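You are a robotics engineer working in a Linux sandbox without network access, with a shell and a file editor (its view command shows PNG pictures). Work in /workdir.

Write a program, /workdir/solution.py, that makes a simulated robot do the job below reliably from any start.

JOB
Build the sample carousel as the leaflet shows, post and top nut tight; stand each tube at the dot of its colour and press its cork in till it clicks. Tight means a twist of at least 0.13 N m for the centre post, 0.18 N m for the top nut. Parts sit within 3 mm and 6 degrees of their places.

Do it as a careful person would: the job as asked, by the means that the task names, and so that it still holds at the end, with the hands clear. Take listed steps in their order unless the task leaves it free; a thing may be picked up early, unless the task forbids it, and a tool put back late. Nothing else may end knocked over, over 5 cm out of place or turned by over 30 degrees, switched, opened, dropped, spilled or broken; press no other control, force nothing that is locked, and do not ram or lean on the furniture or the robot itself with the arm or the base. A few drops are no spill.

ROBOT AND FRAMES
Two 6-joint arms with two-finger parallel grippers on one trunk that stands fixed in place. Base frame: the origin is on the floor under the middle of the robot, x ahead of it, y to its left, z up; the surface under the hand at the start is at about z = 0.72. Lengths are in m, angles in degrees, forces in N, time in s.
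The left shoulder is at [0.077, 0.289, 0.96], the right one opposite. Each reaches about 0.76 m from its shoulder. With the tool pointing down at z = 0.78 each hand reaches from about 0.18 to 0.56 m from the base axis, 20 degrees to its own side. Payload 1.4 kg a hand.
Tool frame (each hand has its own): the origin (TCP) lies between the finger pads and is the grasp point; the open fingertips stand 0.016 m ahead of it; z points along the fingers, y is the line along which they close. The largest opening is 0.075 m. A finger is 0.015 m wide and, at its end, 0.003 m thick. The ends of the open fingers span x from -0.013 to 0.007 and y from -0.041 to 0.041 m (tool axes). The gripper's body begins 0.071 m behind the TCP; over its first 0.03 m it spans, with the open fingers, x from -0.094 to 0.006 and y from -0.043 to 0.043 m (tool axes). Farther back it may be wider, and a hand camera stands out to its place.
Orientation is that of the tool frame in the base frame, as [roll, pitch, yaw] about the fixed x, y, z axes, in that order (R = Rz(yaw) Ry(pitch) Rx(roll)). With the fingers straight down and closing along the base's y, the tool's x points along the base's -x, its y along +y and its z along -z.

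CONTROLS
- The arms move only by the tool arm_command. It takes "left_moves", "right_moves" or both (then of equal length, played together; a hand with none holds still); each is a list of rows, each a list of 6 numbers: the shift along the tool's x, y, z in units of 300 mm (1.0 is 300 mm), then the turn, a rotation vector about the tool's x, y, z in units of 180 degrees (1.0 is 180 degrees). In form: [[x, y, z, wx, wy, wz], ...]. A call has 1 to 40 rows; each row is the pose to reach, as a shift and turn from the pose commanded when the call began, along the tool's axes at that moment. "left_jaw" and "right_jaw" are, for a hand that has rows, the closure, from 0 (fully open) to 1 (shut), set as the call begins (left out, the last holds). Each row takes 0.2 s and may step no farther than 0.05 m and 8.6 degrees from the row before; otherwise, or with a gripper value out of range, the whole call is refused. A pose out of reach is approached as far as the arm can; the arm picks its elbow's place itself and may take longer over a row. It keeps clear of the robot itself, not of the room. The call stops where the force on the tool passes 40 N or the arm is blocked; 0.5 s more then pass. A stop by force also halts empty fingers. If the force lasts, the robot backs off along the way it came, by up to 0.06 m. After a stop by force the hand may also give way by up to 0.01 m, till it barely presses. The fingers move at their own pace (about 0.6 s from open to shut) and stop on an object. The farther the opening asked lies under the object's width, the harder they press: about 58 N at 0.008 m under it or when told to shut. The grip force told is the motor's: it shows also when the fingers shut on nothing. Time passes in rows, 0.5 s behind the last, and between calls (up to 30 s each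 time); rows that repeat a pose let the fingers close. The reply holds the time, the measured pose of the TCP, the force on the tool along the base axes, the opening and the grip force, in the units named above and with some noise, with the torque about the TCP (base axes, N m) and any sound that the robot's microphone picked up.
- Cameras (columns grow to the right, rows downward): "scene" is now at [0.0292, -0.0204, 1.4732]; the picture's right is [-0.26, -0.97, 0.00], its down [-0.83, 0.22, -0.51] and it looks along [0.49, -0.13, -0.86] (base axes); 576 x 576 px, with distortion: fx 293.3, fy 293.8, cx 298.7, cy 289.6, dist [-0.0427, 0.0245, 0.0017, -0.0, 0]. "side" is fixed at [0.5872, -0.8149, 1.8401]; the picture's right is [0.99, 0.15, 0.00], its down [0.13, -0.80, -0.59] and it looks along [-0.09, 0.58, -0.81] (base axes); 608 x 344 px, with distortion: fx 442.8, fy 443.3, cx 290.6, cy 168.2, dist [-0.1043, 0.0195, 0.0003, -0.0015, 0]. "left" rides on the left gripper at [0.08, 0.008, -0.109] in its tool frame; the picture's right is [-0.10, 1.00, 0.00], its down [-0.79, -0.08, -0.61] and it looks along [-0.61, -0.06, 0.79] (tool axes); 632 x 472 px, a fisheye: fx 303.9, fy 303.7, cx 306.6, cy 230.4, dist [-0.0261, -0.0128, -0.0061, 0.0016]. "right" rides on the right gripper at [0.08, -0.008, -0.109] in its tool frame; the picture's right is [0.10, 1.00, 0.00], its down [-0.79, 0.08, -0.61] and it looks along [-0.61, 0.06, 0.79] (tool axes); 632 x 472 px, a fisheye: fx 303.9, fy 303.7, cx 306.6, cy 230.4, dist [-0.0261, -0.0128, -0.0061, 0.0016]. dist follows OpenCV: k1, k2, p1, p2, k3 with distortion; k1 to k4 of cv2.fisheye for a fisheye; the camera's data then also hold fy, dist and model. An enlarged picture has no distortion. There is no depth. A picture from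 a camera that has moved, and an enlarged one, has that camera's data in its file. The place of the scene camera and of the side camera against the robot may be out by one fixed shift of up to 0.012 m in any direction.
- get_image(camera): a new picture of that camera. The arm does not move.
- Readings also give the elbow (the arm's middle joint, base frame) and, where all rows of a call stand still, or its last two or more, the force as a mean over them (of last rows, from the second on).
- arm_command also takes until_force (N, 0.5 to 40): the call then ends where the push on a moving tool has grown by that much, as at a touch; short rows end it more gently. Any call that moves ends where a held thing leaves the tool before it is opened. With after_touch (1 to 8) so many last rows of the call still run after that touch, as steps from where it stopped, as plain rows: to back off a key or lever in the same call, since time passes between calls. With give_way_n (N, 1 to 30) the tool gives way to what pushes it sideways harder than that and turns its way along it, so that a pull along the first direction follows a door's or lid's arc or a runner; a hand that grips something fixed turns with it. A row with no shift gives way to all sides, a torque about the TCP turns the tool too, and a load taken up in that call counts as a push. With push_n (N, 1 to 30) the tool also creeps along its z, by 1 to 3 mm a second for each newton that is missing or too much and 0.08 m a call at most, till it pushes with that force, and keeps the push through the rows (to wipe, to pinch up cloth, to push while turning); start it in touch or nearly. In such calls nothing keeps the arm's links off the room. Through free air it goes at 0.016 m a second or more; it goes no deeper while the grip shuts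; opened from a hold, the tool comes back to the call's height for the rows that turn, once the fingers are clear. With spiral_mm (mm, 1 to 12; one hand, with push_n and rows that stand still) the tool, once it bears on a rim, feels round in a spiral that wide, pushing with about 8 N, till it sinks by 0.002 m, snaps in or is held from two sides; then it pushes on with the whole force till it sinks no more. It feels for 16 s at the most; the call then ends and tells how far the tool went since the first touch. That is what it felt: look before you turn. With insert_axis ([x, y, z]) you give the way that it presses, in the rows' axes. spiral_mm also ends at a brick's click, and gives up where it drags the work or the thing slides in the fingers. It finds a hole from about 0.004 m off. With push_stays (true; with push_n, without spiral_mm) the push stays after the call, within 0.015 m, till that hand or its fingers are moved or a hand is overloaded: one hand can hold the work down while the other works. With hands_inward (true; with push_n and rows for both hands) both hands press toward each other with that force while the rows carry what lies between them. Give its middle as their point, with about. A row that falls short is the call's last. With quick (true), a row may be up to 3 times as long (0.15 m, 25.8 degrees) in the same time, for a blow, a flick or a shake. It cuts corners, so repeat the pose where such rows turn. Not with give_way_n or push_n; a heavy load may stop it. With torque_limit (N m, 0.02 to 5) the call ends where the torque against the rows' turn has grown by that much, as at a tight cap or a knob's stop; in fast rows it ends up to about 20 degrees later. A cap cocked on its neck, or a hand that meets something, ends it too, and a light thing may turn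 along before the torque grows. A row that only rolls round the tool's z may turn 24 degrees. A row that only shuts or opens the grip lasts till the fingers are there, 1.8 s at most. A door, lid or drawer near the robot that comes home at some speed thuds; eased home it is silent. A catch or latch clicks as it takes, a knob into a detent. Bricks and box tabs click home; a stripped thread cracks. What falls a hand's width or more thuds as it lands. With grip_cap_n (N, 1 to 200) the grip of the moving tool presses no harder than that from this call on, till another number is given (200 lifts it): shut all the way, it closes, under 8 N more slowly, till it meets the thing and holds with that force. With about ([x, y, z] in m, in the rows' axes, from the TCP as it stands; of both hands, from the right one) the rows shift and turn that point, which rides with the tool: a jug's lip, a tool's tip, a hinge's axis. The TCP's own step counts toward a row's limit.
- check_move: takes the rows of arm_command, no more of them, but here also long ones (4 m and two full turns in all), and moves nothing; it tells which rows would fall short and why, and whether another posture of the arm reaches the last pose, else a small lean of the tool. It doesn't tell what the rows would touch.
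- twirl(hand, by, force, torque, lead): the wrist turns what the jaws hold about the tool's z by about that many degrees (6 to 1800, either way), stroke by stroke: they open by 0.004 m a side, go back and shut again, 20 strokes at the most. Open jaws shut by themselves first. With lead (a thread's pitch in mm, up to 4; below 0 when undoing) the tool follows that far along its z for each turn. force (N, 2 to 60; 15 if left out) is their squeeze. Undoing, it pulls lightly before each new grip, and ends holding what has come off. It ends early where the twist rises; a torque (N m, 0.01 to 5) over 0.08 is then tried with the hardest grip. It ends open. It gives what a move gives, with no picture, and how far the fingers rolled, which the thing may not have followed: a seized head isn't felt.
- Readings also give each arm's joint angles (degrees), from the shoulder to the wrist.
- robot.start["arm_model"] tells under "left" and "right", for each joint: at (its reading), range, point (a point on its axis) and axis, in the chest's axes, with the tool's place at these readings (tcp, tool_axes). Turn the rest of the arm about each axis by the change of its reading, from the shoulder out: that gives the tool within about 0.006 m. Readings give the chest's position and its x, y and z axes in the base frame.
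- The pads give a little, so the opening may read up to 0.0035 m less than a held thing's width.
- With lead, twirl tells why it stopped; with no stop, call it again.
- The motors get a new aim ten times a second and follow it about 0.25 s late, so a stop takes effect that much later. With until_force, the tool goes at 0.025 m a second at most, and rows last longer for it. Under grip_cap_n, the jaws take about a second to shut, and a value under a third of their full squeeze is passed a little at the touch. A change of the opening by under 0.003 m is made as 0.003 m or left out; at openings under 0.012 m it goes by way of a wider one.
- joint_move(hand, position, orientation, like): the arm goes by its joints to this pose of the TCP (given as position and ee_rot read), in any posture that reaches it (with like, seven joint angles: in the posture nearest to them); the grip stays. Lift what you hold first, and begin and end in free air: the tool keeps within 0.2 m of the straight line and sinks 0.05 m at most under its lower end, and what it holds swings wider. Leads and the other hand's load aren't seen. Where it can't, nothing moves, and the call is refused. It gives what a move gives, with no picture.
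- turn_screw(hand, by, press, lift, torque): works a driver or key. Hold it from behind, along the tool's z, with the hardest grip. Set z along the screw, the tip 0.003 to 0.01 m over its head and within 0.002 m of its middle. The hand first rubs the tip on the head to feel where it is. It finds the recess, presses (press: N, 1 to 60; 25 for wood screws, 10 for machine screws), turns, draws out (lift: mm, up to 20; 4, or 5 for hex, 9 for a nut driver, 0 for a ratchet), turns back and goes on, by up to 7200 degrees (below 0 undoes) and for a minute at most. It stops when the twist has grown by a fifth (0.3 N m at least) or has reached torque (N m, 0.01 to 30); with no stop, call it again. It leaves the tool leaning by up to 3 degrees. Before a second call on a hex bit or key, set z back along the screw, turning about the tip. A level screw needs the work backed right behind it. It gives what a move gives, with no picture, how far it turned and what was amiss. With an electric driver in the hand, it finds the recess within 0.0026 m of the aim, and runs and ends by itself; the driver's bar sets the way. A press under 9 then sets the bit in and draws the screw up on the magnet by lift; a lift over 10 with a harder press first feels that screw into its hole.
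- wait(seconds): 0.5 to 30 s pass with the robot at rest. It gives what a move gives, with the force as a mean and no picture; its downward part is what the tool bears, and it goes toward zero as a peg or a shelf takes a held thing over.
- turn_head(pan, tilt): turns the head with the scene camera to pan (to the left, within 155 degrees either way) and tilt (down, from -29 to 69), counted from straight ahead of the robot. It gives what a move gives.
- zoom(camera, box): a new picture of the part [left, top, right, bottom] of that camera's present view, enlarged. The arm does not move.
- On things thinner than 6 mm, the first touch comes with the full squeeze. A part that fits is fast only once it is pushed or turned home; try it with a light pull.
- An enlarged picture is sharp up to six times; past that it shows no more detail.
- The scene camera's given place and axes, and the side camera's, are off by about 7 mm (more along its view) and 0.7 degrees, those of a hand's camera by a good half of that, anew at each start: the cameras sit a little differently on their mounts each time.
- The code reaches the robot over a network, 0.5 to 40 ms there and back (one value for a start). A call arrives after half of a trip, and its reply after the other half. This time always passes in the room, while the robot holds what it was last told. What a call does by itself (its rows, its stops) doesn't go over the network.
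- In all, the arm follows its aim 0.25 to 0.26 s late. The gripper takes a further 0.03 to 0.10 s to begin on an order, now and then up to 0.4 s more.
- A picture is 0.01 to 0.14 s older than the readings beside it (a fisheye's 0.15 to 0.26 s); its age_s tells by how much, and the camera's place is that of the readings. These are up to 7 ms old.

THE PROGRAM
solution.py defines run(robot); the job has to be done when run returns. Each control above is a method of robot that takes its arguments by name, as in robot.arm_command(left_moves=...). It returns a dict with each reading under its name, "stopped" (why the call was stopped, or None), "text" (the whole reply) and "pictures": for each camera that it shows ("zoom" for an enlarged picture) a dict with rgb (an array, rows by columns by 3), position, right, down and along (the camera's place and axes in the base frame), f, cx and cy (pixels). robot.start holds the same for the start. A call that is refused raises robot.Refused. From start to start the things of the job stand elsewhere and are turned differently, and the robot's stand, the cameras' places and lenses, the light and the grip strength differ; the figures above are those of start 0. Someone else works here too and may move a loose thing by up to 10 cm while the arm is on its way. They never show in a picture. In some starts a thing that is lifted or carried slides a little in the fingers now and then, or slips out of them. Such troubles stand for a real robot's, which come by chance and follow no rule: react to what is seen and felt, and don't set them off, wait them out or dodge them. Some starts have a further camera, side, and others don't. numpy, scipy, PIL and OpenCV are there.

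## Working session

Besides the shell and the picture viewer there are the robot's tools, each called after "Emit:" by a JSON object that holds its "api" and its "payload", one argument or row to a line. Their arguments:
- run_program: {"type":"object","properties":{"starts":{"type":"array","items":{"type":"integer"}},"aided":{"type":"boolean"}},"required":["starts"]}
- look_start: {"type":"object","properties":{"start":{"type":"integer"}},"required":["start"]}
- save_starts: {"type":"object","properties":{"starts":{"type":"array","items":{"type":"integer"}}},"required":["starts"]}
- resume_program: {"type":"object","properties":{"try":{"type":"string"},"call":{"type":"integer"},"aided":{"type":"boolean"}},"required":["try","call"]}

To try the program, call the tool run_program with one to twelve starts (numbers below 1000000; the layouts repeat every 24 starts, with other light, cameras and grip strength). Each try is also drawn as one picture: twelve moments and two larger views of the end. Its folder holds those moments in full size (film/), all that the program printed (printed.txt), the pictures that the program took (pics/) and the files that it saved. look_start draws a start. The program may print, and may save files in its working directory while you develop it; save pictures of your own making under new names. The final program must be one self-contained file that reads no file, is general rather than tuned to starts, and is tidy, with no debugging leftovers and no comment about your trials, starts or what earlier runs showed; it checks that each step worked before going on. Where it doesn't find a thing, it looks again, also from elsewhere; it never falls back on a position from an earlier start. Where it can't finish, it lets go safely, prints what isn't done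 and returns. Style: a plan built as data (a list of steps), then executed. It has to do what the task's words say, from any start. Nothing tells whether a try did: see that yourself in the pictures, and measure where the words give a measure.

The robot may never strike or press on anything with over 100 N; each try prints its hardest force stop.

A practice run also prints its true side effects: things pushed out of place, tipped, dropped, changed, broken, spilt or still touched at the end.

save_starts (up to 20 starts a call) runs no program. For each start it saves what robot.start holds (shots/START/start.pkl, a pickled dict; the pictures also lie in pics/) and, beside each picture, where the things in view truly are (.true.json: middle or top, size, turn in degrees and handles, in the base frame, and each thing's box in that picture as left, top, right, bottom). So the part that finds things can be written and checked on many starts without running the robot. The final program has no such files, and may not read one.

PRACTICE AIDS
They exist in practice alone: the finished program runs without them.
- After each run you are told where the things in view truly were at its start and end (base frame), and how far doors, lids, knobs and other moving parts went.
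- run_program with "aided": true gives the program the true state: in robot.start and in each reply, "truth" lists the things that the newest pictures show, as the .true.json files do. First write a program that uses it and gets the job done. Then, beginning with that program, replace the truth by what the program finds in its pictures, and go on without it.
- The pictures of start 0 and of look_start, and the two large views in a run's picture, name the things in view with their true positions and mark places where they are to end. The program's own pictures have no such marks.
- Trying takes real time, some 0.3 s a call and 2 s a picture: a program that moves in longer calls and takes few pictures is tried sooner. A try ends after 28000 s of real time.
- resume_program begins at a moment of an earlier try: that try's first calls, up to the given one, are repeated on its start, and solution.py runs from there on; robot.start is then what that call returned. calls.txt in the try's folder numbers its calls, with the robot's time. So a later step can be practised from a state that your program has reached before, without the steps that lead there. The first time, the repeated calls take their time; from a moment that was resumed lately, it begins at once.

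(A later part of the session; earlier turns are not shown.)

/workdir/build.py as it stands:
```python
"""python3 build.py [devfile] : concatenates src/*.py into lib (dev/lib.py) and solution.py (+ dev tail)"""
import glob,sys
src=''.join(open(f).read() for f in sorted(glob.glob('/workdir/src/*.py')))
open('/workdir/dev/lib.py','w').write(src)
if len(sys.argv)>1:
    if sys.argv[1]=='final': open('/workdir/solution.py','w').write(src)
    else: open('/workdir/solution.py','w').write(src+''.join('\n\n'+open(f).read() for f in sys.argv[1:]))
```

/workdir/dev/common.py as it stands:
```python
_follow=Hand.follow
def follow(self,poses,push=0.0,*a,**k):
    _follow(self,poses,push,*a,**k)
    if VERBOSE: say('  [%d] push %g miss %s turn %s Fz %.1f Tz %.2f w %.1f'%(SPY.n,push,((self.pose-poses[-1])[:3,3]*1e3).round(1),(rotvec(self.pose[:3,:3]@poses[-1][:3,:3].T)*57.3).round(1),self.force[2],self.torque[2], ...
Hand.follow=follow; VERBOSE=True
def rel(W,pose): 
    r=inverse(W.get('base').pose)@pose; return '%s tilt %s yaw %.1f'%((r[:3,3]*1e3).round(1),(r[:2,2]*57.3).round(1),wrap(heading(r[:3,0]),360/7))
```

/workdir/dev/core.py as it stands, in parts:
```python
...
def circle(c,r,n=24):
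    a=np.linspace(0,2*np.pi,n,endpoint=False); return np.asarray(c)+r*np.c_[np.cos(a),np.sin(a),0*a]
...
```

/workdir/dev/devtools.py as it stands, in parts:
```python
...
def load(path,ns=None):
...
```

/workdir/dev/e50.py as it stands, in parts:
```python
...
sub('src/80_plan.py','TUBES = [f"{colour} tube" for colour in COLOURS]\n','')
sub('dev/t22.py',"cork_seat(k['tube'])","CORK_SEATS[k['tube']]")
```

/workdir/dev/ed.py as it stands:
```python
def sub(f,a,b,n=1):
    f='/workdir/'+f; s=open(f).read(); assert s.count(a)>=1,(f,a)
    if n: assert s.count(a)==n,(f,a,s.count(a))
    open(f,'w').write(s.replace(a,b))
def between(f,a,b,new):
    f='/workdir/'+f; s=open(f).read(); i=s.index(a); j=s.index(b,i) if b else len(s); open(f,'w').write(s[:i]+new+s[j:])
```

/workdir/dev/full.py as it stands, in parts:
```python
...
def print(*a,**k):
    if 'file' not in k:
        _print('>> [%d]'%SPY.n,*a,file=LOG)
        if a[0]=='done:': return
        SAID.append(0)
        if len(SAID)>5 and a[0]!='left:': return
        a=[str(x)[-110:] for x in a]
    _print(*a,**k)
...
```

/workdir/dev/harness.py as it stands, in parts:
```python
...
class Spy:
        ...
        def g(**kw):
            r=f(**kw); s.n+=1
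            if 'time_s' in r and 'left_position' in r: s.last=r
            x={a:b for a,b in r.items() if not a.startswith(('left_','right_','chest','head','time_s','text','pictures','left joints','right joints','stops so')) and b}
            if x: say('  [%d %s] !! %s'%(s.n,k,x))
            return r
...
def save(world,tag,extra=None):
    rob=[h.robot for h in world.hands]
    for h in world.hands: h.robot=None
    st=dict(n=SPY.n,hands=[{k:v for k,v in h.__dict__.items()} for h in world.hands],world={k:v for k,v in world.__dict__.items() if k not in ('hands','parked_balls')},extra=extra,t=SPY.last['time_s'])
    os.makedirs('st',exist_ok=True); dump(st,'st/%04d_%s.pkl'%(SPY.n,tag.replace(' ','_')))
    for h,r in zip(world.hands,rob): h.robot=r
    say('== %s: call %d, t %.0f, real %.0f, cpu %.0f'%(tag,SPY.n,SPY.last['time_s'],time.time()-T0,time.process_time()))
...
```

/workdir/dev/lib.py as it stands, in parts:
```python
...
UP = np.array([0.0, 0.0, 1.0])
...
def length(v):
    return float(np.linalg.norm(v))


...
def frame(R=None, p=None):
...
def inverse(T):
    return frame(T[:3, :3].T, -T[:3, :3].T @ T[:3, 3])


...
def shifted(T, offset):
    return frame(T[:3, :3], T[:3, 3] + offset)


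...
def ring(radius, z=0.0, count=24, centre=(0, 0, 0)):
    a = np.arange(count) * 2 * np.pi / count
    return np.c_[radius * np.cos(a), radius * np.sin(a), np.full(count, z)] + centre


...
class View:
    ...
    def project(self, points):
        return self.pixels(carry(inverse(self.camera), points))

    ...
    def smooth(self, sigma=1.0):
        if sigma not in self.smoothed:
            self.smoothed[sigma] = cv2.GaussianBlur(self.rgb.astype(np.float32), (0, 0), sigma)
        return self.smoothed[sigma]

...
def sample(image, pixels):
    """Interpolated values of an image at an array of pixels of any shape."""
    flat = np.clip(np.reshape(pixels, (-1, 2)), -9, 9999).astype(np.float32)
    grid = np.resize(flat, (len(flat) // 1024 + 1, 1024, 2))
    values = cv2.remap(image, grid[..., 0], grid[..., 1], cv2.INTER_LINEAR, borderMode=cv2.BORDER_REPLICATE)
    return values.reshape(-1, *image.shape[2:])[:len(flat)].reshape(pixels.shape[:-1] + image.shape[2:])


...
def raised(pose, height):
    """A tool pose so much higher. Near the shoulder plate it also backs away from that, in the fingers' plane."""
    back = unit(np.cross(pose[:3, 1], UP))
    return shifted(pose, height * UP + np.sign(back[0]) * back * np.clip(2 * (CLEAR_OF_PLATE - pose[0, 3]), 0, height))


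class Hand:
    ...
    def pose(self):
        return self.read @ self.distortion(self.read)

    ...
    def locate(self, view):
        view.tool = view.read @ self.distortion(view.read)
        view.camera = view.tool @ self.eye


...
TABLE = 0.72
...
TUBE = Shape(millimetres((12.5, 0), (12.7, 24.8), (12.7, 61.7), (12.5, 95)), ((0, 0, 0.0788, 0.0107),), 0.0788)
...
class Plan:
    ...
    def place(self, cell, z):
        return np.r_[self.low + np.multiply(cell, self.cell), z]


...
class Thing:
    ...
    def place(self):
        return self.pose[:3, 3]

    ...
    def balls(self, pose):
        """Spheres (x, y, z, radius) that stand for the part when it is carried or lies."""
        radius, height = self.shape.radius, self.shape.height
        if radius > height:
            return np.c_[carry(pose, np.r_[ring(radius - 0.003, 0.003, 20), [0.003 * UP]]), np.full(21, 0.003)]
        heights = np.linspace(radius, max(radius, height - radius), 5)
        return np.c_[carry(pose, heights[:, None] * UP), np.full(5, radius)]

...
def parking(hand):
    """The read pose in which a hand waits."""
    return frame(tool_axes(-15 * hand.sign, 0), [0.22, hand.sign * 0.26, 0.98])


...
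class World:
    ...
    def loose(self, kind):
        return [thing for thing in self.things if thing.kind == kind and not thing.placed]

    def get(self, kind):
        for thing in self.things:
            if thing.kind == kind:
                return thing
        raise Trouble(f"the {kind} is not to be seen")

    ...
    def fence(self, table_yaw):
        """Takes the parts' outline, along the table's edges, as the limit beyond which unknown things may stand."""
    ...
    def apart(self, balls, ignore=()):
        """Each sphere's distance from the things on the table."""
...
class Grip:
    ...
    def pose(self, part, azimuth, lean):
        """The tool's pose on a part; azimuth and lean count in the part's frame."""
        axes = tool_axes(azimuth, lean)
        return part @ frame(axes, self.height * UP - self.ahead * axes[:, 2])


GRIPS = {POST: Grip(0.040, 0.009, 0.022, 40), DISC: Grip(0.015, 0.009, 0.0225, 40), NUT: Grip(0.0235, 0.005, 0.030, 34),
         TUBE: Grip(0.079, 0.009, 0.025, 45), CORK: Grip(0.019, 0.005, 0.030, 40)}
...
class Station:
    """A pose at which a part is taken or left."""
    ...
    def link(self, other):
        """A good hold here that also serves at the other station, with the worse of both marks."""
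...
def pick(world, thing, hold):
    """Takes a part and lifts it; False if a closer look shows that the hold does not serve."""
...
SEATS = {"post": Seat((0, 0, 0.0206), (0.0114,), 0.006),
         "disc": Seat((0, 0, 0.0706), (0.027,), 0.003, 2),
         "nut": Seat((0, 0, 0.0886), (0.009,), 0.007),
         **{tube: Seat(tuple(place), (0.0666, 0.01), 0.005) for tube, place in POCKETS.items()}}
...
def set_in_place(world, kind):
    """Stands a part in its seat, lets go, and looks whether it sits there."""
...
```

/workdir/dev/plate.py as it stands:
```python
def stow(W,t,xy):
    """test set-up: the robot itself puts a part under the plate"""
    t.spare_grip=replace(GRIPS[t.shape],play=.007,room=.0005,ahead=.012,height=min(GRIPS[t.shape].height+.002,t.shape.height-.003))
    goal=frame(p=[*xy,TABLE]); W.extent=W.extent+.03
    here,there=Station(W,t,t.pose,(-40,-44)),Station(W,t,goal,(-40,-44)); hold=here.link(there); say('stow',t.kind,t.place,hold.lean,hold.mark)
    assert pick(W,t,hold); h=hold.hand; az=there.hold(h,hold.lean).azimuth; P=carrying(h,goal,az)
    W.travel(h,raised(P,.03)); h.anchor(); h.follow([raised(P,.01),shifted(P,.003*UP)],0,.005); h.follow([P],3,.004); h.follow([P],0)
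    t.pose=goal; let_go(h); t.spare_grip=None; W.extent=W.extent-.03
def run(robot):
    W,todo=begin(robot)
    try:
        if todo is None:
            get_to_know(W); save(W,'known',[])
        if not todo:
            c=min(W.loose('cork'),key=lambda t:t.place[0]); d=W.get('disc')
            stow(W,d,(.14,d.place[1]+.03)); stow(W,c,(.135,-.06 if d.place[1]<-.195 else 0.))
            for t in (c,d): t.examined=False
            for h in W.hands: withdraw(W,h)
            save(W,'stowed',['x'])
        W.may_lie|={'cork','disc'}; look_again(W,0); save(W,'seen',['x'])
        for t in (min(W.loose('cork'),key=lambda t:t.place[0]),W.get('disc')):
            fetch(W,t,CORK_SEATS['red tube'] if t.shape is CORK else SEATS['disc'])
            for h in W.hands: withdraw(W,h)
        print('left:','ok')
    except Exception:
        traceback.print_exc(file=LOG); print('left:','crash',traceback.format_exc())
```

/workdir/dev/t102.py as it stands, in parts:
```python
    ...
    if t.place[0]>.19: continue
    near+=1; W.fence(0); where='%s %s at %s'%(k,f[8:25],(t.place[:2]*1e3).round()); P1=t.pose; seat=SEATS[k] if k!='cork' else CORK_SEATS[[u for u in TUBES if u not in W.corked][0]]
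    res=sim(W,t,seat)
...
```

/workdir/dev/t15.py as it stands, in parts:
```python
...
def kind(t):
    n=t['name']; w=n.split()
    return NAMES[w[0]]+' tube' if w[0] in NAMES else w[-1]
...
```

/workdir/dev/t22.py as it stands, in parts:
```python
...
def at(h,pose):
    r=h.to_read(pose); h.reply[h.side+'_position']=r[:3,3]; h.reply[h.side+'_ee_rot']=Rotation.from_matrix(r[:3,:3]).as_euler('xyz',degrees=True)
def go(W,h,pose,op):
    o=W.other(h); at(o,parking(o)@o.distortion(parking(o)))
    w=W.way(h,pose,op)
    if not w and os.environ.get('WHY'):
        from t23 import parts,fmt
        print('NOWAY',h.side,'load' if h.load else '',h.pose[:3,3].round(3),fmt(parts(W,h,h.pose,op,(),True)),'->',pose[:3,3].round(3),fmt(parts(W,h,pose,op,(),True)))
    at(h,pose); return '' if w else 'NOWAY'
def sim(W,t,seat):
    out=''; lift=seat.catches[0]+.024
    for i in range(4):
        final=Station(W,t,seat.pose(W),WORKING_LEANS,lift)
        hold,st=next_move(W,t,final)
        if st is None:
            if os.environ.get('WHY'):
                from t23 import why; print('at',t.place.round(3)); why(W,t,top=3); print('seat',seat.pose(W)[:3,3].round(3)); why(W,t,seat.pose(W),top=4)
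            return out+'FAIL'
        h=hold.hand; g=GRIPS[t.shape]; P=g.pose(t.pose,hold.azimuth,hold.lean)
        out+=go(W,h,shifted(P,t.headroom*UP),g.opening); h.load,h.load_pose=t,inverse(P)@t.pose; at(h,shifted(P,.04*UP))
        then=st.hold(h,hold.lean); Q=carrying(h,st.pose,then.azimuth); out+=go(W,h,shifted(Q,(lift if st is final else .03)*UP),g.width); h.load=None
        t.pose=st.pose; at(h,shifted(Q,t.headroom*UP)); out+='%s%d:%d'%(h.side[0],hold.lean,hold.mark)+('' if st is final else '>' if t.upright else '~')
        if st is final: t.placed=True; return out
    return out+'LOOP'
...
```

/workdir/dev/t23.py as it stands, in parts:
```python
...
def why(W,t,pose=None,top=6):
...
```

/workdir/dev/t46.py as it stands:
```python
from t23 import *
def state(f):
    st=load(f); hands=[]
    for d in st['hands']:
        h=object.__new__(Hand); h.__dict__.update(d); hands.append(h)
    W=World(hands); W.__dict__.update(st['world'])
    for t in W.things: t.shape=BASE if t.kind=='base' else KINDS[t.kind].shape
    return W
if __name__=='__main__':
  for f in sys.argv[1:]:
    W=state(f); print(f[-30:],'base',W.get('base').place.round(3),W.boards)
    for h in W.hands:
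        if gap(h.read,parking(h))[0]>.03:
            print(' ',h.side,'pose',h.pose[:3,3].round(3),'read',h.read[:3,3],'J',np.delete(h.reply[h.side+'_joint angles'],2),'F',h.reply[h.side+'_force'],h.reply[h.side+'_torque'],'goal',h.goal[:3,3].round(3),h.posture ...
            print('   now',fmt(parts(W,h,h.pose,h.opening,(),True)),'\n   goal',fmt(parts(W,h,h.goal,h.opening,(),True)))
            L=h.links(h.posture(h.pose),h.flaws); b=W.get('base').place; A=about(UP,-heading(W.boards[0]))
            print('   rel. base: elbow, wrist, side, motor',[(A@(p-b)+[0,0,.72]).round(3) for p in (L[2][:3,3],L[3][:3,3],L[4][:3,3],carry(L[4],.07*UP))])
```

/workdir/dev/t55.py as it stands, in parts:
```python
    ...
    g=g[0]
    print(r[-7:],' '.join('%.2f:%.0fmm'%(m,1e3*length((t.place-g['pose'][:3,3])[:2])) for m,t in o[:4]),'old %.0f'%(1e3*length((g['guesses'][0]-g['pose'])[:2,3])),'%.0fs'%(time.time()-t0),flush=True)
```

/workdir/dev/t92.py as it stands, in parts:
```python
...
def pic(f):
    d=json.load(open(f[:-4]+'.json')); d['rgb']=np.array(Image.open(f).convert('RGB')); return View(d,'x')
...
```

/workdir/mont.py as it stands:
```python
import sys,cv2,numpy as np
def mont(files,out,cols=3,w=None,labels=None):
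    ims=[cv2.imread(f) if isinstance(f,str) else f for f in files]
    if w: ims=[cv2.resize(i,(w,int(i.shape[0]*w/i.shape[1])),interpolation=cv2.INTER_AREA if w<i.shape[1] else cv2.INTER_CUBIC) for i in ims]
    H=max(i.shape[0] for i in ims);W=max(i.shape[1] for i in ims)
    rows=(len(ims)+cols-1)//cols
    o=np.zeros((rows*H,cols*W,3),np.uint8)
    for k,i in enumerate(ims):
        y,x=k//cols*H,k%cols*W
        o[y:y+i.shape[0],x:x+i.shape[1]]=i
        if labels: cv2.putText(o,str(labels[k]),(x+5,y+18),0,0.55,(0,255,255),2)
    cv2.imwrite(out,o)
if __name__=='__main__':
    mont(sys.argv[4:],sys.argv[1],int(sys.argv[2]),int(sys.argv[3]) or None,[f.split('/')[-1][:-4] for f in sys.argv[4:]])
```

```bash
cd /workdir/dev && python3 - <<'E'
from ed import *
sub('dev/t22.py','out+=go(W,h,shifted(P,t.headroom*UP),g.opening); h.load,h.load_pose=t,inverse(P)@t.pose; at(h,shifted(P,.04*UP))','out+=go(W,h,raised(P,t.headroom),g.opening); h.load,h.load_pose=t,inverse(P)@t.pose; at(h,raised(P,.04))')
sub('dev/t102.py',"    near+=1; W.fence(0);","""    g=np.mgrid[.09:1:.009,-.7:.8:.009].reshape(2,-1).T; D=ring(1.,0,36)[:,:2]; g=g[(g@D.T<np.max([D@u.place[:2] for u in W.things],axis=0)).all(1)]; W.bare=np.r_[W.bare,g[np.linalg.norm(g-t.place[:2],axis=1)<.1]]
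    near+=1; W.fence(0);""")
E
(timeout 550 python3 t102.py cork 150 > /tmp/a.txt 2>&1 &  timeout 550 python3 t102.py disc 150 > /tmp/b.txt 2>&1; wait); for f in /tmp/a.txt /tmp/b.txt; do grep -c "^ok" $f; grep -E "BAD|pull|tried|Error" $f | cut -c1-150 | tail -32; done
cat > t103.py <<'E'
from t46 import *
for a in sys.argv[1:]:
    f,k,i,P=load('stress/p_%s.pkl'%a); W=state(f); t=W.loose(k)[i]; t.pose=P
    for h in W.hands: h.reply=dict(h.reply); h.load=None; h.snags=[]; at(h,parking(h))
    W.fence(0); print(a,t.place.round(3),'base',W.get('base').place.round(3),[(u.kind[:3],(u.place[:2]*1e3).round().tolist()) for u in W.things if not u.placed and u is not t and length(u.place-t.place)<.25]); why(W,t,top=4)
E
python3 t103.py cork_1303 cork_1732 disc_20 disc_47
```

```text
25
BAD 156 cork 034_start129/st/0 at [171. 419.] l-32:10>NOWAYl16:14
ok  1129 cork 034_start129/st/1 at [176. 279.]  pull l-32:15 to [193.  11.] r-24:15>l32:13
BAD 1303 cork 034_start129/st/1 at [173. 174.] FAIL no grip take
1533 tried 27 near
29
ok  3 disc 033_start113/st/0 at [ 149. -356.]  pull r-40:7 to [ 189. -295.] r-32:16>r0:12
BAD 20 disc 034_start125/st/0 at [ 147. -342.] FAIL pull r-40:8 there is no 
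BAD 54 disc 034_start125/st/0 at [ 153. -361.] FAIL pull r-40:11 there is no 
216 tried 31 near
cork_1303 [0.173 0.174 0.721] base [0.357 0.155 0.719] [('cor', [281.0, 270.0])]
   left -44 411 apart -5 own -12 plate -12 dir 180 z 0.82 ball 18/23/5 j [  4.  35. 141.  31.  56.  42.]
   left -16 371 apart -5 own -13 plate -13 dir 180 z 0.88 ball 28/24/5 j [ 29.  27. 141.  21.  80.  36.]
   left -40 411 apart -5 own -14 plate -14 dir 180 z 0.83 ball 18/23/5 j [  5.  31. 143.  28.  58.  46.]
   left -48 411 floor -6 apart -16 dir 0 z 0.78 ball 5/23/5 j [  2.  49. 136.  26.  54.  39.]
cork_1732 [0.186 0.137 0.72 ] base [0.355 0.153 0.718] [('cor', [226.0, 229.0]), ('cor', [281.0, 270.0])]
   right 52 151 floor 9 apart -8 own -7 plate -7 dir 0 z 0.74 ball 28/28/5 j [ 60.  58.  80.  41.  36. -92.]
   right -44 -59 slack -7 apart -2 own -10 plate -10 dir 180 z 0.82 ball 15/22/5 j [ 56.  45. 113.  -4.  49. 124.]
   right -8 -39 floor 12 apart -10 own -11 plate -11 dir 180 z 0.87 ball 28/26/26 j [ 65.  52.  86.  38.  80. 104.]
   right 56 141 floor -2 apart -9 own -12 plate -12 dir 180 z 0.84 ball 26/15/5 j [ 59.  53.  93.  20.  33. -76.]
disc_20 [ 0.147 -0.342  0.72 ] base [ 0.436 -0.183  0.721] [('cor', [263.0, -147.0]), ('cor', [193.0, -172.0]), ('nut', [314.0, -270.0])]
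   right -40 316 floor 7 boards 4 own 2 plate 2 dir -47 z 0.79 ball 5/26/5 j [-19.  48. 128.  43.  92.   1.]
   right -44 346 floor -0 own 5 plate 5 dir -47 z 0.74 ball 23/5/2 j [ -0.  51. 128.  44. 100.  -7.]
   right -32 346 floor 11 own -3 plate -3 dir -47 z 0.76 ball 23/14/5 j [ -2.  39. 139.  33.  98. -10.]
   right -24 346 floor 11 own -6 plate -6 dir -137 z 0.88 ball 28/14/5 j [ -3.  31. 146.  26.  97. -12.]
disc_47 [ 0.164 -0.391  0.72 ] base [ 0.436 -0.183  0.721] [('cor', [193.0, -172.0]), ('nut', [314.0, -270.0])]
   right -40 356 floor 7 own 11 plate 11 dir -47 z 0.75 ball 23/14/5 j [ -6.  47. 129.  40. 109. -20.]
   right -32 346 floor 11 own 1 plate 1 dir -47 z 0.82 ball 5/26/5 j [-13.  41. 133.  35. 104. -20.]
   right -44 356 floor -0 dir -47 z 0.74 ball 23/14/2 j [ -5.  51. 126.  43. 110. -18.]
   right -24 356 floor 11 own -5 plate -5 dir -47 z 0.78 ball 23/25/5 j [-11.  32. 143.  25. 103. -29.]
```

```bash
cd /workdir && cat > dev/t104.py <<'E'
from t46 import *
for f in ('../runs/038_start148/st/0085_known.pkl','../runs/038_start125/st/0086_known.pkl'):
    W=state(f); print([(u.kind[:3],(u.place[:2]*1e3).round().astype(int).tolist()) for u in W.things if u.shape is not TUBE])
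    for h in W.hands: h.reply=dict(h.reply); at(h,parking(h))
    t=W.get('post'); t.pose=SEATS['post'].pose(W); t.placed=True; W.extent=W.extent+.03
    for t in sorted(W.loose('cork'),key=lambda t:t.place[0])[:2]+[W.get('disc')]:
        t.spare_grip=replace(GRIPS[t.shape],play=.007,room=.0005,ahead=.012,height=min(GRIPS[t.shape].height+.002,t.shape.height-.003))
        here=Station(W,t,t.pose,(-40,-44)); out=[]
        for y in np.arange(-.36,.01,.04):
            g=frame(p=[.14,y,TABLE])
            if W.apart(t.balls(g),[t]).min()>.01: h=here.link(Station(W,t,g,(-40,-44))); out.append('%.2f:%.0f'%(y,h.mark))
        print(t.kind,t.place.round(3),'here %.0f'%here.link(here).mark,*out)
E
cd dev; python3 t104.py
```

```text
[('bas', [455, -20]), ('dis', [234, -212]), ('cor', [296, 99]), ('cor', [434, 187]), ('cor', [298, 8]), ('nut', [302, -82]), ('cor', [224, -1]), ('cor', [473, 235]), ('cor', [354, 74]), ('cor', [205, -80]), ('pos', [369, -144])]
cork [ 0.205 -0.08   0.72 ] here 9 -0.36:-inf -0.32:-inf -0.28:-inf -0.24:8 -0.20:9 -0.16:9 -0.12:9 -0.08:9 -0.04:5 -0.00:9
cork [ 0.224 -0.001  0.72 ] here 4 -0.36:-inf -0.32:-inf -0.28:-inf -0.24:4 -0.20:4 -0.16:4 -0.12:4 -0.08:4 -0.04:4 -0.00:4
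disc [ 0.234 -0.212  0.72 ] here 5 -0.36:-inf -0.32:-inf -0.28:5 -0.24:5 -0.20:5 -0.16:5
[('bas', [442, -180]), ('cor', [358, -68]), ('cor', [302, -93]), ('cor', [401, -34]), ('cor', [421, 56]), ('cor', [340, -15]), ('dis', [223, -376]), ('cor', [263, -146]), ('cor', [194, -171]), ('nut', [315, -269]), ('pos', [380, -282])]
cork [ 0.194 -0.171  0.721] here 12 -0.32:12 -0.28:11 -0.24:10 -0.20:6 -0.16:4 -0.12:7 -0.08:-inf -0.04:-inf -0.00:-inf
cork [ 0.263 -0.146  0.721] here -inf -0.32:-inf -0.28:-inf -0.24:-inf -0.20:-inf -0.16:-inf -0.12:-inf -0.08:-inf -0.04:-inf -0.00:-inf
disc [ 0.223 -0.376  0.72 ] here -inf -0.36:-inf -0.32:-inf -0.28:-inf
```

```bash
cd /workdir && python3 - <<'E'
import sys; sys.path.insert(0,'dev')
from ed import *
sub('dev/plate.py',"stow(W,d,(.14,d.place[1]+.03)); stow(W,c,(.135,-.06 if d.place[1]<-.195 else 0.))","set_in_place(W,'post'); stow(W,d,(.142,-.22)); stow(W,c,(.135,-.07))")
E
echo /workdir/runs/038_start148/st/0085_known.pkl > dev/resume.txt; python3 build.py dev/harness.py dev/common.py dev/plate.py
```

```text
(no output)
```

Emit:
{"api": "resume_program", "payload": {
  "try": "038_start148",
  "call": 85
}}

```text
start 148: the program ran to its end; ended at 229 s after 72 calls; force stops 0; side effects: none; picture: runs/039_start148/film.png
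truly, at the start (base frame, m): carousel base middle [0.45, -0.01, 0.736], turned -135.0 degrees; tube disc middle [0.234, -0.207, 0.729], turned -141.0 degrees; mint tube middle [0.617, 0.104, 0.771], turned -135.0 degrees; chamomile tube middle [0.595, 0.161, 0.771], turned -135.0 degrees; hibiscus tube middle [0.653, 0.139, 0.771], turned -135.0 degrees; lavender tube middle [0.527, 0.215, 0.767], turned 174.0 degrees; marigold tube middle [0.738, 0.217, 0.767], turned -74.0 degrees; cornflower tube middle [0.582, 0.069, 0.771], turned -135.0 degrees; rose tube middle [0.462, 0.149, 0.767], turned 42.0 degrees; centre post middle [0.371, -0.174, 0.731], turned -86.0 degrees; top nut middle [0.299, -0.076, 0.737], turned -161.0 degrees; cork middle [0.462, 0.246, 0.733], turned 79.0 degrees; cork middle [0.424, 0.197, 0.733], turned 61.0 degrees; cork middle [0.348, 0.081, 0.733], turned -93.0 degrees; cork middle [0.29, 0.106, 0.733], turned 165.0 degrees; cork middle [0.293, 0.015, 0.733], turned 113.0 degrees
truly, at the end (base frame, m): carousel base middle [0.45, -0.01, 0.736], turned -135.0 degrees; tube disc middle [0.234, -0.207, 0.729], turned -141.0 degrees; mint tube middle [0.617, 0.104, 0.771], turned -135.0 degrees; chamomile tube middle [0.595, 0.161, 0.771], turned -135.0 degrees; hibiscus tube middle [0.653, 0.139, 0.771], turned -135.0 degrees; lavender tube middle [0.527, 0.215, 0.767], turned 174.0 degrees; marigold tube middle [0.738, 0.217, 0.767], turned -74.0 degrees; cornflower tube middle [0.582, 0.069, 0.771], turned -135.0 degrees; rose tube middle [0.462, 0.149, 0.767], turned 42.0 degrees; centre post middle [0.45, -0.01, 0.782], turned 37.0 degrees; top nut middle [0.299, -0.076, 0.737], turned -161.0 degrees; cork middle [0.462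, 0.246, 0.733], turned 79.0 degrees; cork middle [0.424, 0.197, 0.733], turned 61.0 degrees; cork middle [0.348, 0.081, 0.733], turned -93.0 degrees; cork middle [0.29, 0.106, 0.733], turned 165.0 degrees; cork middle [0.293, 0.015, 0.733], turned 113.0 degrees
left: crash Traceback (most recent call last):
  File "solution.py", line 2396, in run
    set_in_place(W,'post'); stow(W,d,(.142,-.22)); stow(W,c,(.135,-.07))
                            ~~~~^^^^^^^^^^^^^^^^^
  File "solution.py", line 2386, in stow
    assert pick(W,t,hold); h=hold.hand; az=there.hold(h,hold.lean).azimuth; P=carrying(h,goal,az)
           ~~~~^^^^^^^^^^
AssertionError
```

```bash
cd /workdir && tail -22 runs/039_start148/dev.log | head -12 | cut -c1-200; python3 - <<'E'
import sys; sys.path.insert(0,'dev')
from ed import *
sub('dev/plate.py',"assert pick(W,t,hold);","t.spare_grip=replace(t.spare_grip,room=-.004); assert pick(W,t,hold);")
sub('dev/plate.py',"set_in_place(W,'post'); stow","(W.get('post').placed or set_in_place(W,'post')); save(W,'post',[]); stow")
E
python3 build.py dev/harness.py dev/common.py dev/plate.py
```

```text
  [140] fit POST_load 0.68 at [456.  -16.9 779.8] moved [-0.  -0.  -0.1 -0.1  0.   0. ]
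  [141] fit STACK_match 0.88 at [455.3 -20.5 719.1] moved [-0.8  0.5 -0.9 -0.   0.1 -0.1]
  [142] push 0 miss [ 0.8 -2.8  0.9] turn [-0.  -0.1 -0.2] Fz -0.5 Tz 0.00 w 21.3
  [143] push 0 miss [ 0.8  0.1 -0.4] turn [-0.1  0.1  0. ] Fz -1.0 Tz -0.03 w 21.3
  [144] push 2 miss [-0.6  1.5 -1.9] turn [ 0.3 -0.   0. ] Fz 1.2 Tz 0.02 w 21.3
  [145] push 3 miss [-0.8  1.3  2.1] turn [ 0.3 -0.   0. ] Fz 4.8 Tz 0.01 w 21.3
  [147] fit STACK_match 0.87 at [454.6 -20.  718.5] moved [ 0.9  0.2 -0.6 -0.   0.1  0.1]
  [147] fit POST_on_ca 0.57 at [454.6 -20.  741.7] moved [ 0.9  0.6 -0.1  0.4 -0.2 -0. ]
  [148] push 0 miss [ 0.1 -0.   0.1] turn [ 0.1 -0.1 -0.1] Fz -0.8 Tz 0.00 w 21.3
  [150] push 0 miss [-0.2  0.1 -2.8] turn [0.1 0.2 0. ] Fz -1.5 Tz -0.01 w 33.2
  [152] fit STACK_match 0.88 at [455.2 -20.1 719.7] moved [-0.5 -0.4  1.2  0.   0.1  0.1]
  [152] fit POST_on_ca 0.63 at [455.  -19.9 743.2] moved [-0.1 -0.3  0.4  0.2 -0.2  0. ]
```

Emit:
{"api": "resume_program", "payload": {
  "try": "038_start148",
  "call": 85
}}

```text
start 148: the program ran to its end; ended at 495 s after 249 calls; force stops 0; side effects: none; picture: runs/040_start148/film.png
truly, at the start (base frame, m): carousel base middle [0.45, -0.01, 0.736], turned -135.0 degrees; tube disc middle [0.234, -0.207, 0.729], turned -141.0 degrees; mint tube middle [0.617, 0.104, 0.771], turned -135.0 degrees; chamomile tube middle [0.595, 0.161, 0.771], turned -135.0 degrees; hibiscus tube middle [0.653, 0.139, 0.771], turned -135.0 degrees; lavender tube middle [0.527, 0.215, 0.767], turned 174.0 degrees; marigold tube middle [0.738, 0.217, 0.767], turned -74.0 degrees; cornflower tube middle [0.582, 0.069, 0.771], turned -135.0 degrees; rose tube middle [0.462, 0.149, 0.767], turned 42.0 degrees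; centre post middle [0.371, -0.174, 0.731], turned -86.0 degrees; top nut middle [0.299, -0.076, 0.737], turned -161.0 degrees; cork middle [0.462, 0.246, 0.733], turned 79.0 degrees; cork middle [0.424, 0.197, 0.733], turned 61.0 degrees; cork middle [0.348, 0.081, 0.733], turned -93.0 degrees; cork middle [0.29, 0.106, 0.733], turned 165.0 degrees; cork middle [0.293, 0.015, 0.733], turned 113.0 degrees
truly, at the end (base frame, m): carousel base middle [0.45, -0.01, 0.736], turned -135.0 degrees; tube disc middle [0.266, -0.192, 0.729], turned 171.0 degrees; mint tube middle [0.617, 0.104, 0.771], turned -135.0 degrees; chamomile tube middle [0.595, 0.161, 0.771], turned -135.0 degrees; hibiscus tube middle [0.653, 0.139, 0.771], turned -135.0 degrees; lavender tube middle [0.527, 0.215, 0.767], turned 174.0 degrees; marigold tube middle [0.738, 0.217, 0.767], turned -74.0 degrees; cornflower tube middle [0.582, 0.069, 0.771], turned -135.0 degrees; rose tube middle [0.462, 0.149, 0.767], turned 42.0 degrees; centre post middle [0.45, -0.01, 0.782], turned 75.0 degrees; top nut middle [0.299, -0.076, 0.737], turned -161.0 degrees; cork middle [0.462, 0.246, 0.733], turned 79.0 degrees; cork middle [0.424, 0.197, 0.733], turned 61.0 degrees; cork middle [0.348, 0.081, 0.733], turned -93.0 degrees; cork middle [0.29, 0.106, 0.733], turned 165.0 degrees; cork middle [0.293, 0.015, 0.733], turned 113.0 degrees
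left: ok
```

```bash
cd /workdir; awk '/^stow disc/{p=1} p' runs/040_start148/dev.log | grep -v "moved left to\|moved right to" | cut -c1-210 | grep -v "push 0 miss" | head -90; ls runs/040_start148/pics | grep -E "(left|right).png" | tr '\n' ' '
```

```text
stow disc [ 0.2337 -0.212   0.72  ] -40 5.287536861650456
  [158] fit DISC_recog 0.77 at [ 232.6 -210.4  721.7] moved [-0.4  1.9  1.7  0.   0.1  0.3]
  [165] fit DISC_load 0.78 at [ 234.2 -210.   756.8] moved [ 0.1 -0.3  0.1  0.1  0.5  2.5]
  [170] push 3 miss [ 0.4 -0.1  1.4] turn [-0.2 -0.3 -0.1] Fz 1.9 Tz 0.10 w 21.3
stow cork [ 0.2046 -0.0798  0.72  ] -40 10.951530635534855
  [176] fit CORK_recog 0.81 at [203.1 -80.1 721. ] moved [-1.5 -0.2  0.9 -0.  -0.  -0. ]
  [182] fit CORK_load 0.87 at [204.2 -79.8 758.7] moved [ 0.6  0.3 -0.4 -0.3  0.4 -0. ]
  [186 arm_command] !! {'right hand out of reach, approached as far as the arm can': "row 6 (row 6: the arm would meet the robot's body; short by 0.006 m and 0.0 degrees)"}
  [187] push 3 miss [18.2 -3.5  4.2] turn [-0.2 -1.9  0.8] Fz -2.3 Tz 0.01 w 28.6
== stowed: call 195, t 277, real 223, cpu 30
  [239] fit STACK_match 0.90 at [454.4 -18.5 720. ] moved [ 1.7 -1.1  0.3 -0.1  0.   0.2]
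== seen: call 239, t 328, real 422, cpu 162
  [244] fit CORK_recog 0.72 at [222.5  -1.5 721.7] moved [-0.2 -1.5  1.2 -0.1  0.  -0. ]
  [247] fit CORK_recog 0.73 at [224.4  -1.6 721.9] moved [ 1.9 -0.1  1.4 -0.   0.1 -0. ]
  [253] fit CORK_load 0.61 at [222.8   0.3 758.5] moved [ 1.8 -0.6 -1.   0.   0.2 -0. ]
  [259] fit CORK_load 0.56 at [387.1 171.6 751.5] moved [ 0.1  0.  -0.  -0.1 -0.  -0. ]
  [261] push 4.5 miss [-10.8   5.3  -5.1] turn [1.  2.1 0.1] Fz 10.2 Tz -0.02 w 28.6
  [262] push 1 miss [-3.3  2.7  0.3] turn [0.3 0.5 0.4] Fz 0.9 Tz 0.02 w 28.6
  [271] fit DISC_recog 0.45 at [ 140.7 -219.6  722.3] moved [-1.6  1.2  1.1 -0.  -0.   0.2]
  [272 arm_command] !! {'right hand out of reach, approached as far as the arm can': "row 2 (row 2: the arm would meet the robot's body; short by 0.005 m and 1.0 degrees)"}
  [276] fit DISC_recog 0.31 at [ 141.6 -220.3  722. ] moved [ 0.8 -0.8  0.8 -0.   0.  -0.1]
  [282] fit DISC_load 0.40 at [ 178.5 -212.3  758.6] moved [-1.   0.1  0.4 -0.2  0.8  0.2]
  [282] fit DISC_load 0.40 at [ 178.5 -212.3  758.7] moved [-0.   0.   0.   0.   0.2  0. ]
  [287] fit DISC_load 0.77 at [ 224.9 -170.   750.4] moved [-0.  -0.1  0.   0.2  0.1  0. ]
  [289] push 4.5 miss [1.6 1.5 0.6] turn [-0.3 -0.3 -0.3] Fz 6.0 Tz -0.11 w 22.1
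  [290] push 1 miss [1. 1. 1.] turn [-0.2  0.1 -0.3] Fz 0.9 Tz 0.03 w 22.1
  [295] fit DISC_recog 0.78 at [ 223.6 -168.1  720.9] moved [-2.3 -0.7  0.9 -0.   0.1  1.1]
  [301] fit DISC_load 0.79 at [ 222.6 -167.9  757.5] moved [ 0.1  0.4 -0.3 -0.1  0.3 -0.2]
  [305] fit DISC_load 0.80 at [ 269.5 -194.9  750.7] moved [ 0.  0.  0. -0.  0.  0.]
  [307] push 4.5 miss [ 4.7  2.2 -0.4] turn [ 0.4 -0.6 -0.3] Fz 5.6 Tz 0.01 w 22.7
  [308] push 1 miss [4.2 2.1 0.4] turn [ 0.3 -0.5 -0.2] Fz 0.7 Tz 0.00 w 22.7
  [313] fit DISC_recog 0.80 at [ 275.  -193.3  718.8] moved [ 0.5  0.2 -1.2  0.1  0.   0.5]
  [319] fit DISC_load 0.80 at [ 270.  -195.3  754.3] moved [-0.4 -0.3 -0.7 -0.2  0.2 -0. ]
  [325] fit DISC_load 0.80 at [ 270.7 -193.7  751.4] moved [-0.   0.1 -0.   0.   0.  -0.1]
  [327] push 4.5 miss [-5.  -3.6 -2. ] turn [-0.6  0.7  0.1] Fz 4.2 Tz -0.01 w 22.1
  [328] push 1 miss [-4.3 -3.4 -0.1] turn [-0.4  0.7  0.1] Fz 3.4 Tz -0.02 w 22.1
231_left.png 234_left.png 237_left.png 240_left.png 244_left.png 247_left.png 250_left.png 255_right.png 259_right.png 262_right.png 265_right.png 268_right.png 271_right.png 
```

```bash
cd /workdir && grep -E "found|pick|moved (left|right)" runs/040_start148/dev.log | sed -n '8,40p' | cut -c1-420; P=runs/040_start148/pics; python3 mont.py /tmp/m1.png 3 560 $P/244_left.png $P/247_left.png $P/250_left.png $P/265_right.png $P/268_right.png $P/271_right.png
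```

```text
(no output)
```

View /tmp/m1.png

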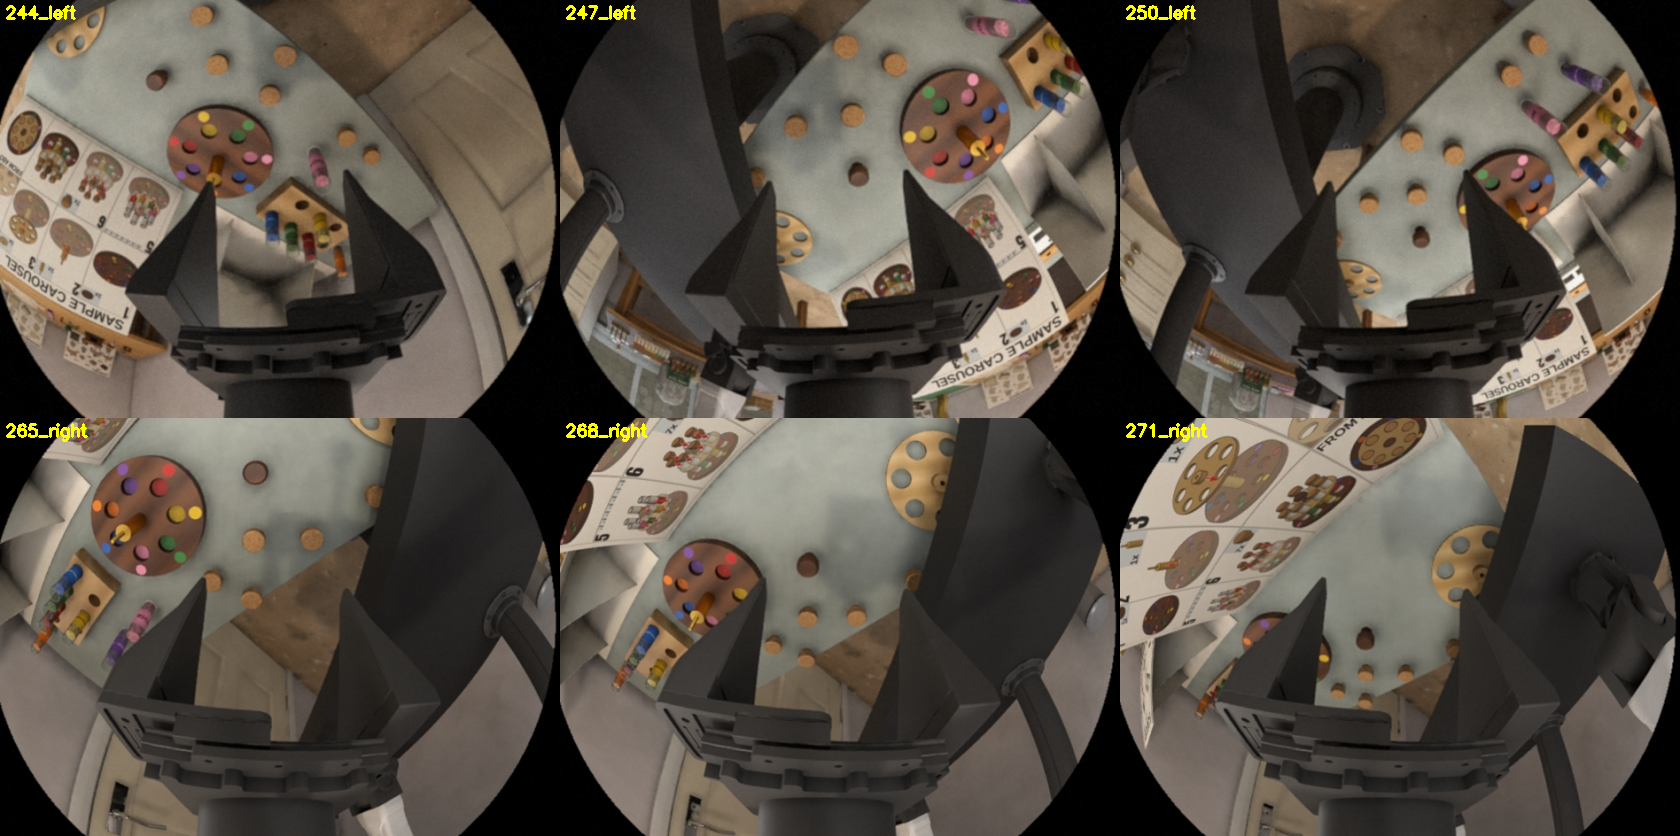

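```bash
cd /workdir && cat > dev/t105.py <<'E'
from t46 import *
from t92 import pic
W=state('../runs/040_start148/st/0239_seen.pkl'); print([(u.kind[:3],(u.place[:2]*1e3).round().astype(int).tolist()) for u in W.things if u.shape is not TUBE])
P='../runs/040_start148/pics/'; ims=[]
def V(n,h,k=None):
    v=pic(P+'%03d_%s.png'%(n,k or h.side)); v.read=v.told@inverse(h.mount); v.opening=.075; h.locate(v); return v
if __name__=='__main__':
  for n,h in ((247,0),(250,0),(265,1),(268,1),(271,1)):
    v=V(n,W.hands[h]); im=(255*(v.rgb[...,::-1]/255)**.6).astype(np.uint8).copy(); print(v.camera[:3,3].round(3),v.told[:3,3])
    for z,c in ((.815,(0,255,0)),(.85,(0,0,255))):
        for u in v.project(np.c_[np.full(40,.145),np.linspace(-.425,.425,40),np.full(40,z)]): cv2.circle(im,tuple(u.round().astype(int).tolist()),1,c,-1)
    cv2.imwrite('/tmp/p%d.png'%n,im)
E
cd dev; python3 t105.py; cd ..; python3 mont.py /tmp/m1.png 2 700 /tmp/p247.png /tmp/p265.png /tmp/p268.png /tmp/p271.png
```

```text
[('bas', [454, -19]), ('pos', [454, -18]), ('cor', [297, 9]), ('cor', [296, 100]), ('cor', [223, 0]), ('cor', [354, 74]), ('nut', [302, -82]), ('cor', [472, 235]), ('cor', [434, 187]), ('dis', [143, -221]), ('cor', [685, 197])]
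[0.283 0.124 1.072] [0.2883 0.1318 1.0726]
[0.286 0.251 1.072] [0.2858 0.2576 1.0701]
[ 0.287 -0.118  1.071] [ 0.2837 -0.116   1.0717]
[ 0.289 -0.243  1.07 ] [ 0.2882 -0.2419  1.0698]
[ 0.288 -0.379  1.071] [ 0.2897 -0.3787  1.0698]
```

View /tmp/m1.png

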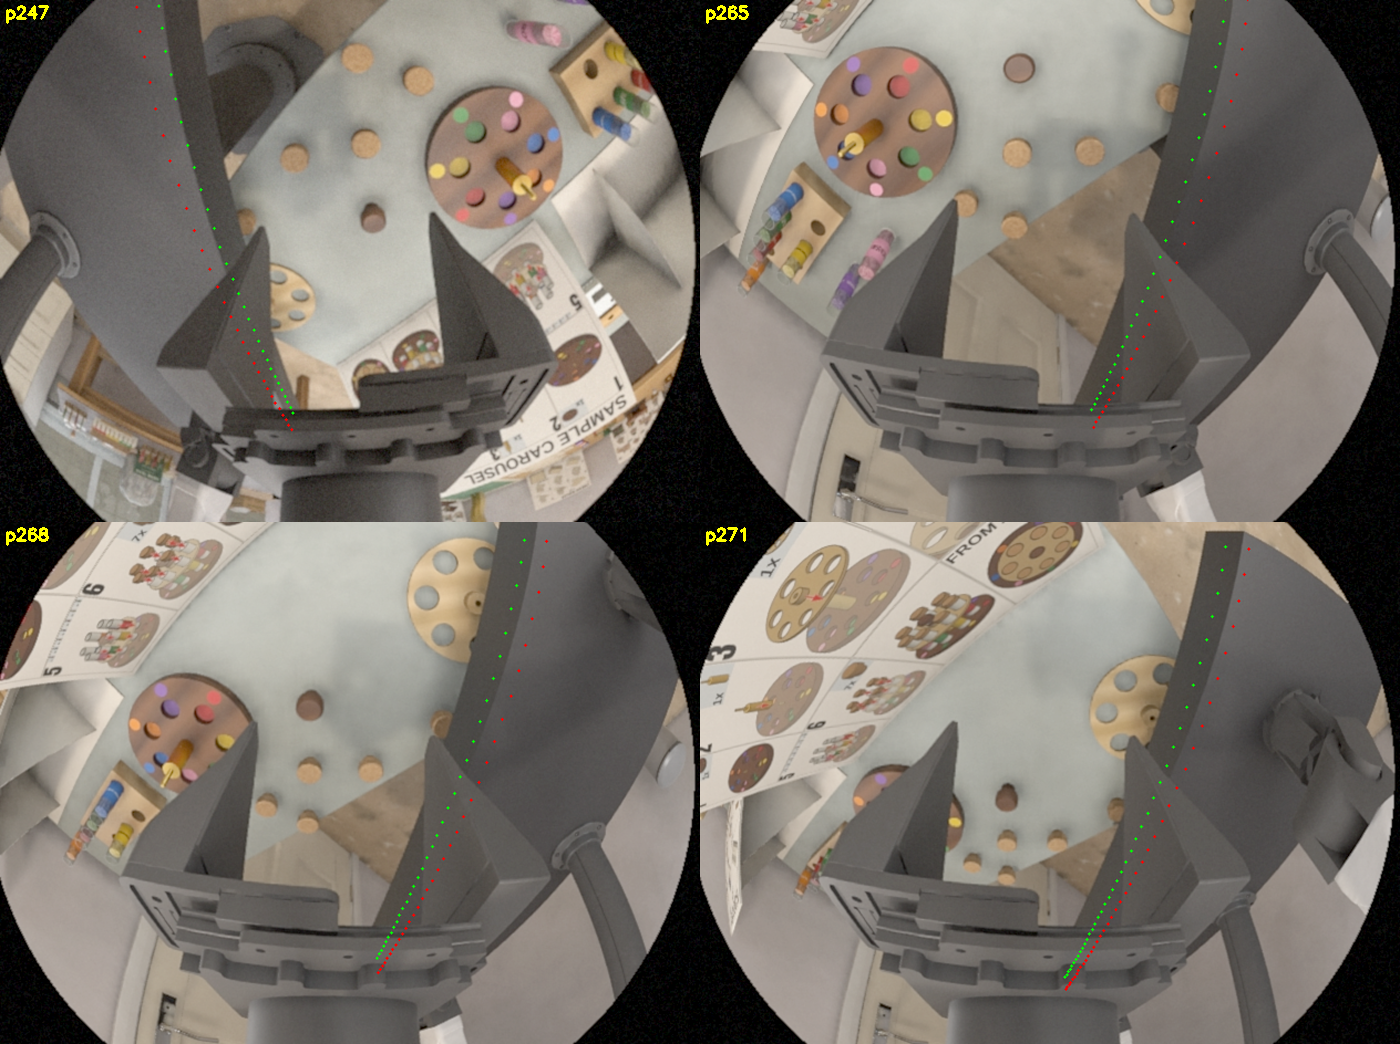

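```bash
cd /workdir/dev && cat > t106.py <<'E'
from t105 import *
for n,h,ys in ((247,0,(.12,.06,.0,-.03)),(250,0,(.25,.15,.05)),(265,1,(-.2,-.15,-.12,-.03)),(268,1,(-.33,-.3,-.14)),(271,1,(-.4,-.35,-.3))):
    v=V(n,W.hands[h]); g=v.smooth(.7).mean(2); zs=np.arange(.74,.88,.001); out=[]
    for y in ys:
        pr=np.mean([sample(g,v.project(np.c_[np.full(len(zs),.145),np.full(len(zs),y+d),zs])) for d in np.linspace(-.01,.01,9)],axis=0); s=np.gradient(pr)
        out.append('%.3f/%.3f'%(zs[np.argmin(s)],zs[80+np.argmax(s[80:])]))
    print(n,*out)
for s in range(24): print(pickle.load(open(f'/workdir/shots/{s}/start.pkl','rb'))['chest position'],end=' ') if s%6==0 else 0
E
python3 t106.py
```

```text
[('bas', [454, -19]), ('pos', [454, -18]), ('cor', [297, 9]), ('cor', [296, 100]), ('cor', [223, 0]), ('cor', [354, 74]), ('nut', [302, -82]), ('cor', [472, 235]), ('cor', [434, 187]), ('dis', [143, -221]), ('cor', [685, 197])]
247 0.740/0.856 0.859/0.820 0.745/0.820 0.747/0.821
250 0.853/0.851 0.824/0.872 0.740/0.878
265 0.752/0.825 0.753/0.826 0.752/0.826 0.740/0.823
268 0.759/0.831 0.762/0.833 0.753/0.827
271 0.770/0.839 0.767/0.837 0.764/0.835
[-0.0001, -0.0, 0.9599] [0.0, 0.0001, 0.9599] [-0.0001, -0.0, 0.9601] [-0.0001, 0.0, 0.9602] 
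```

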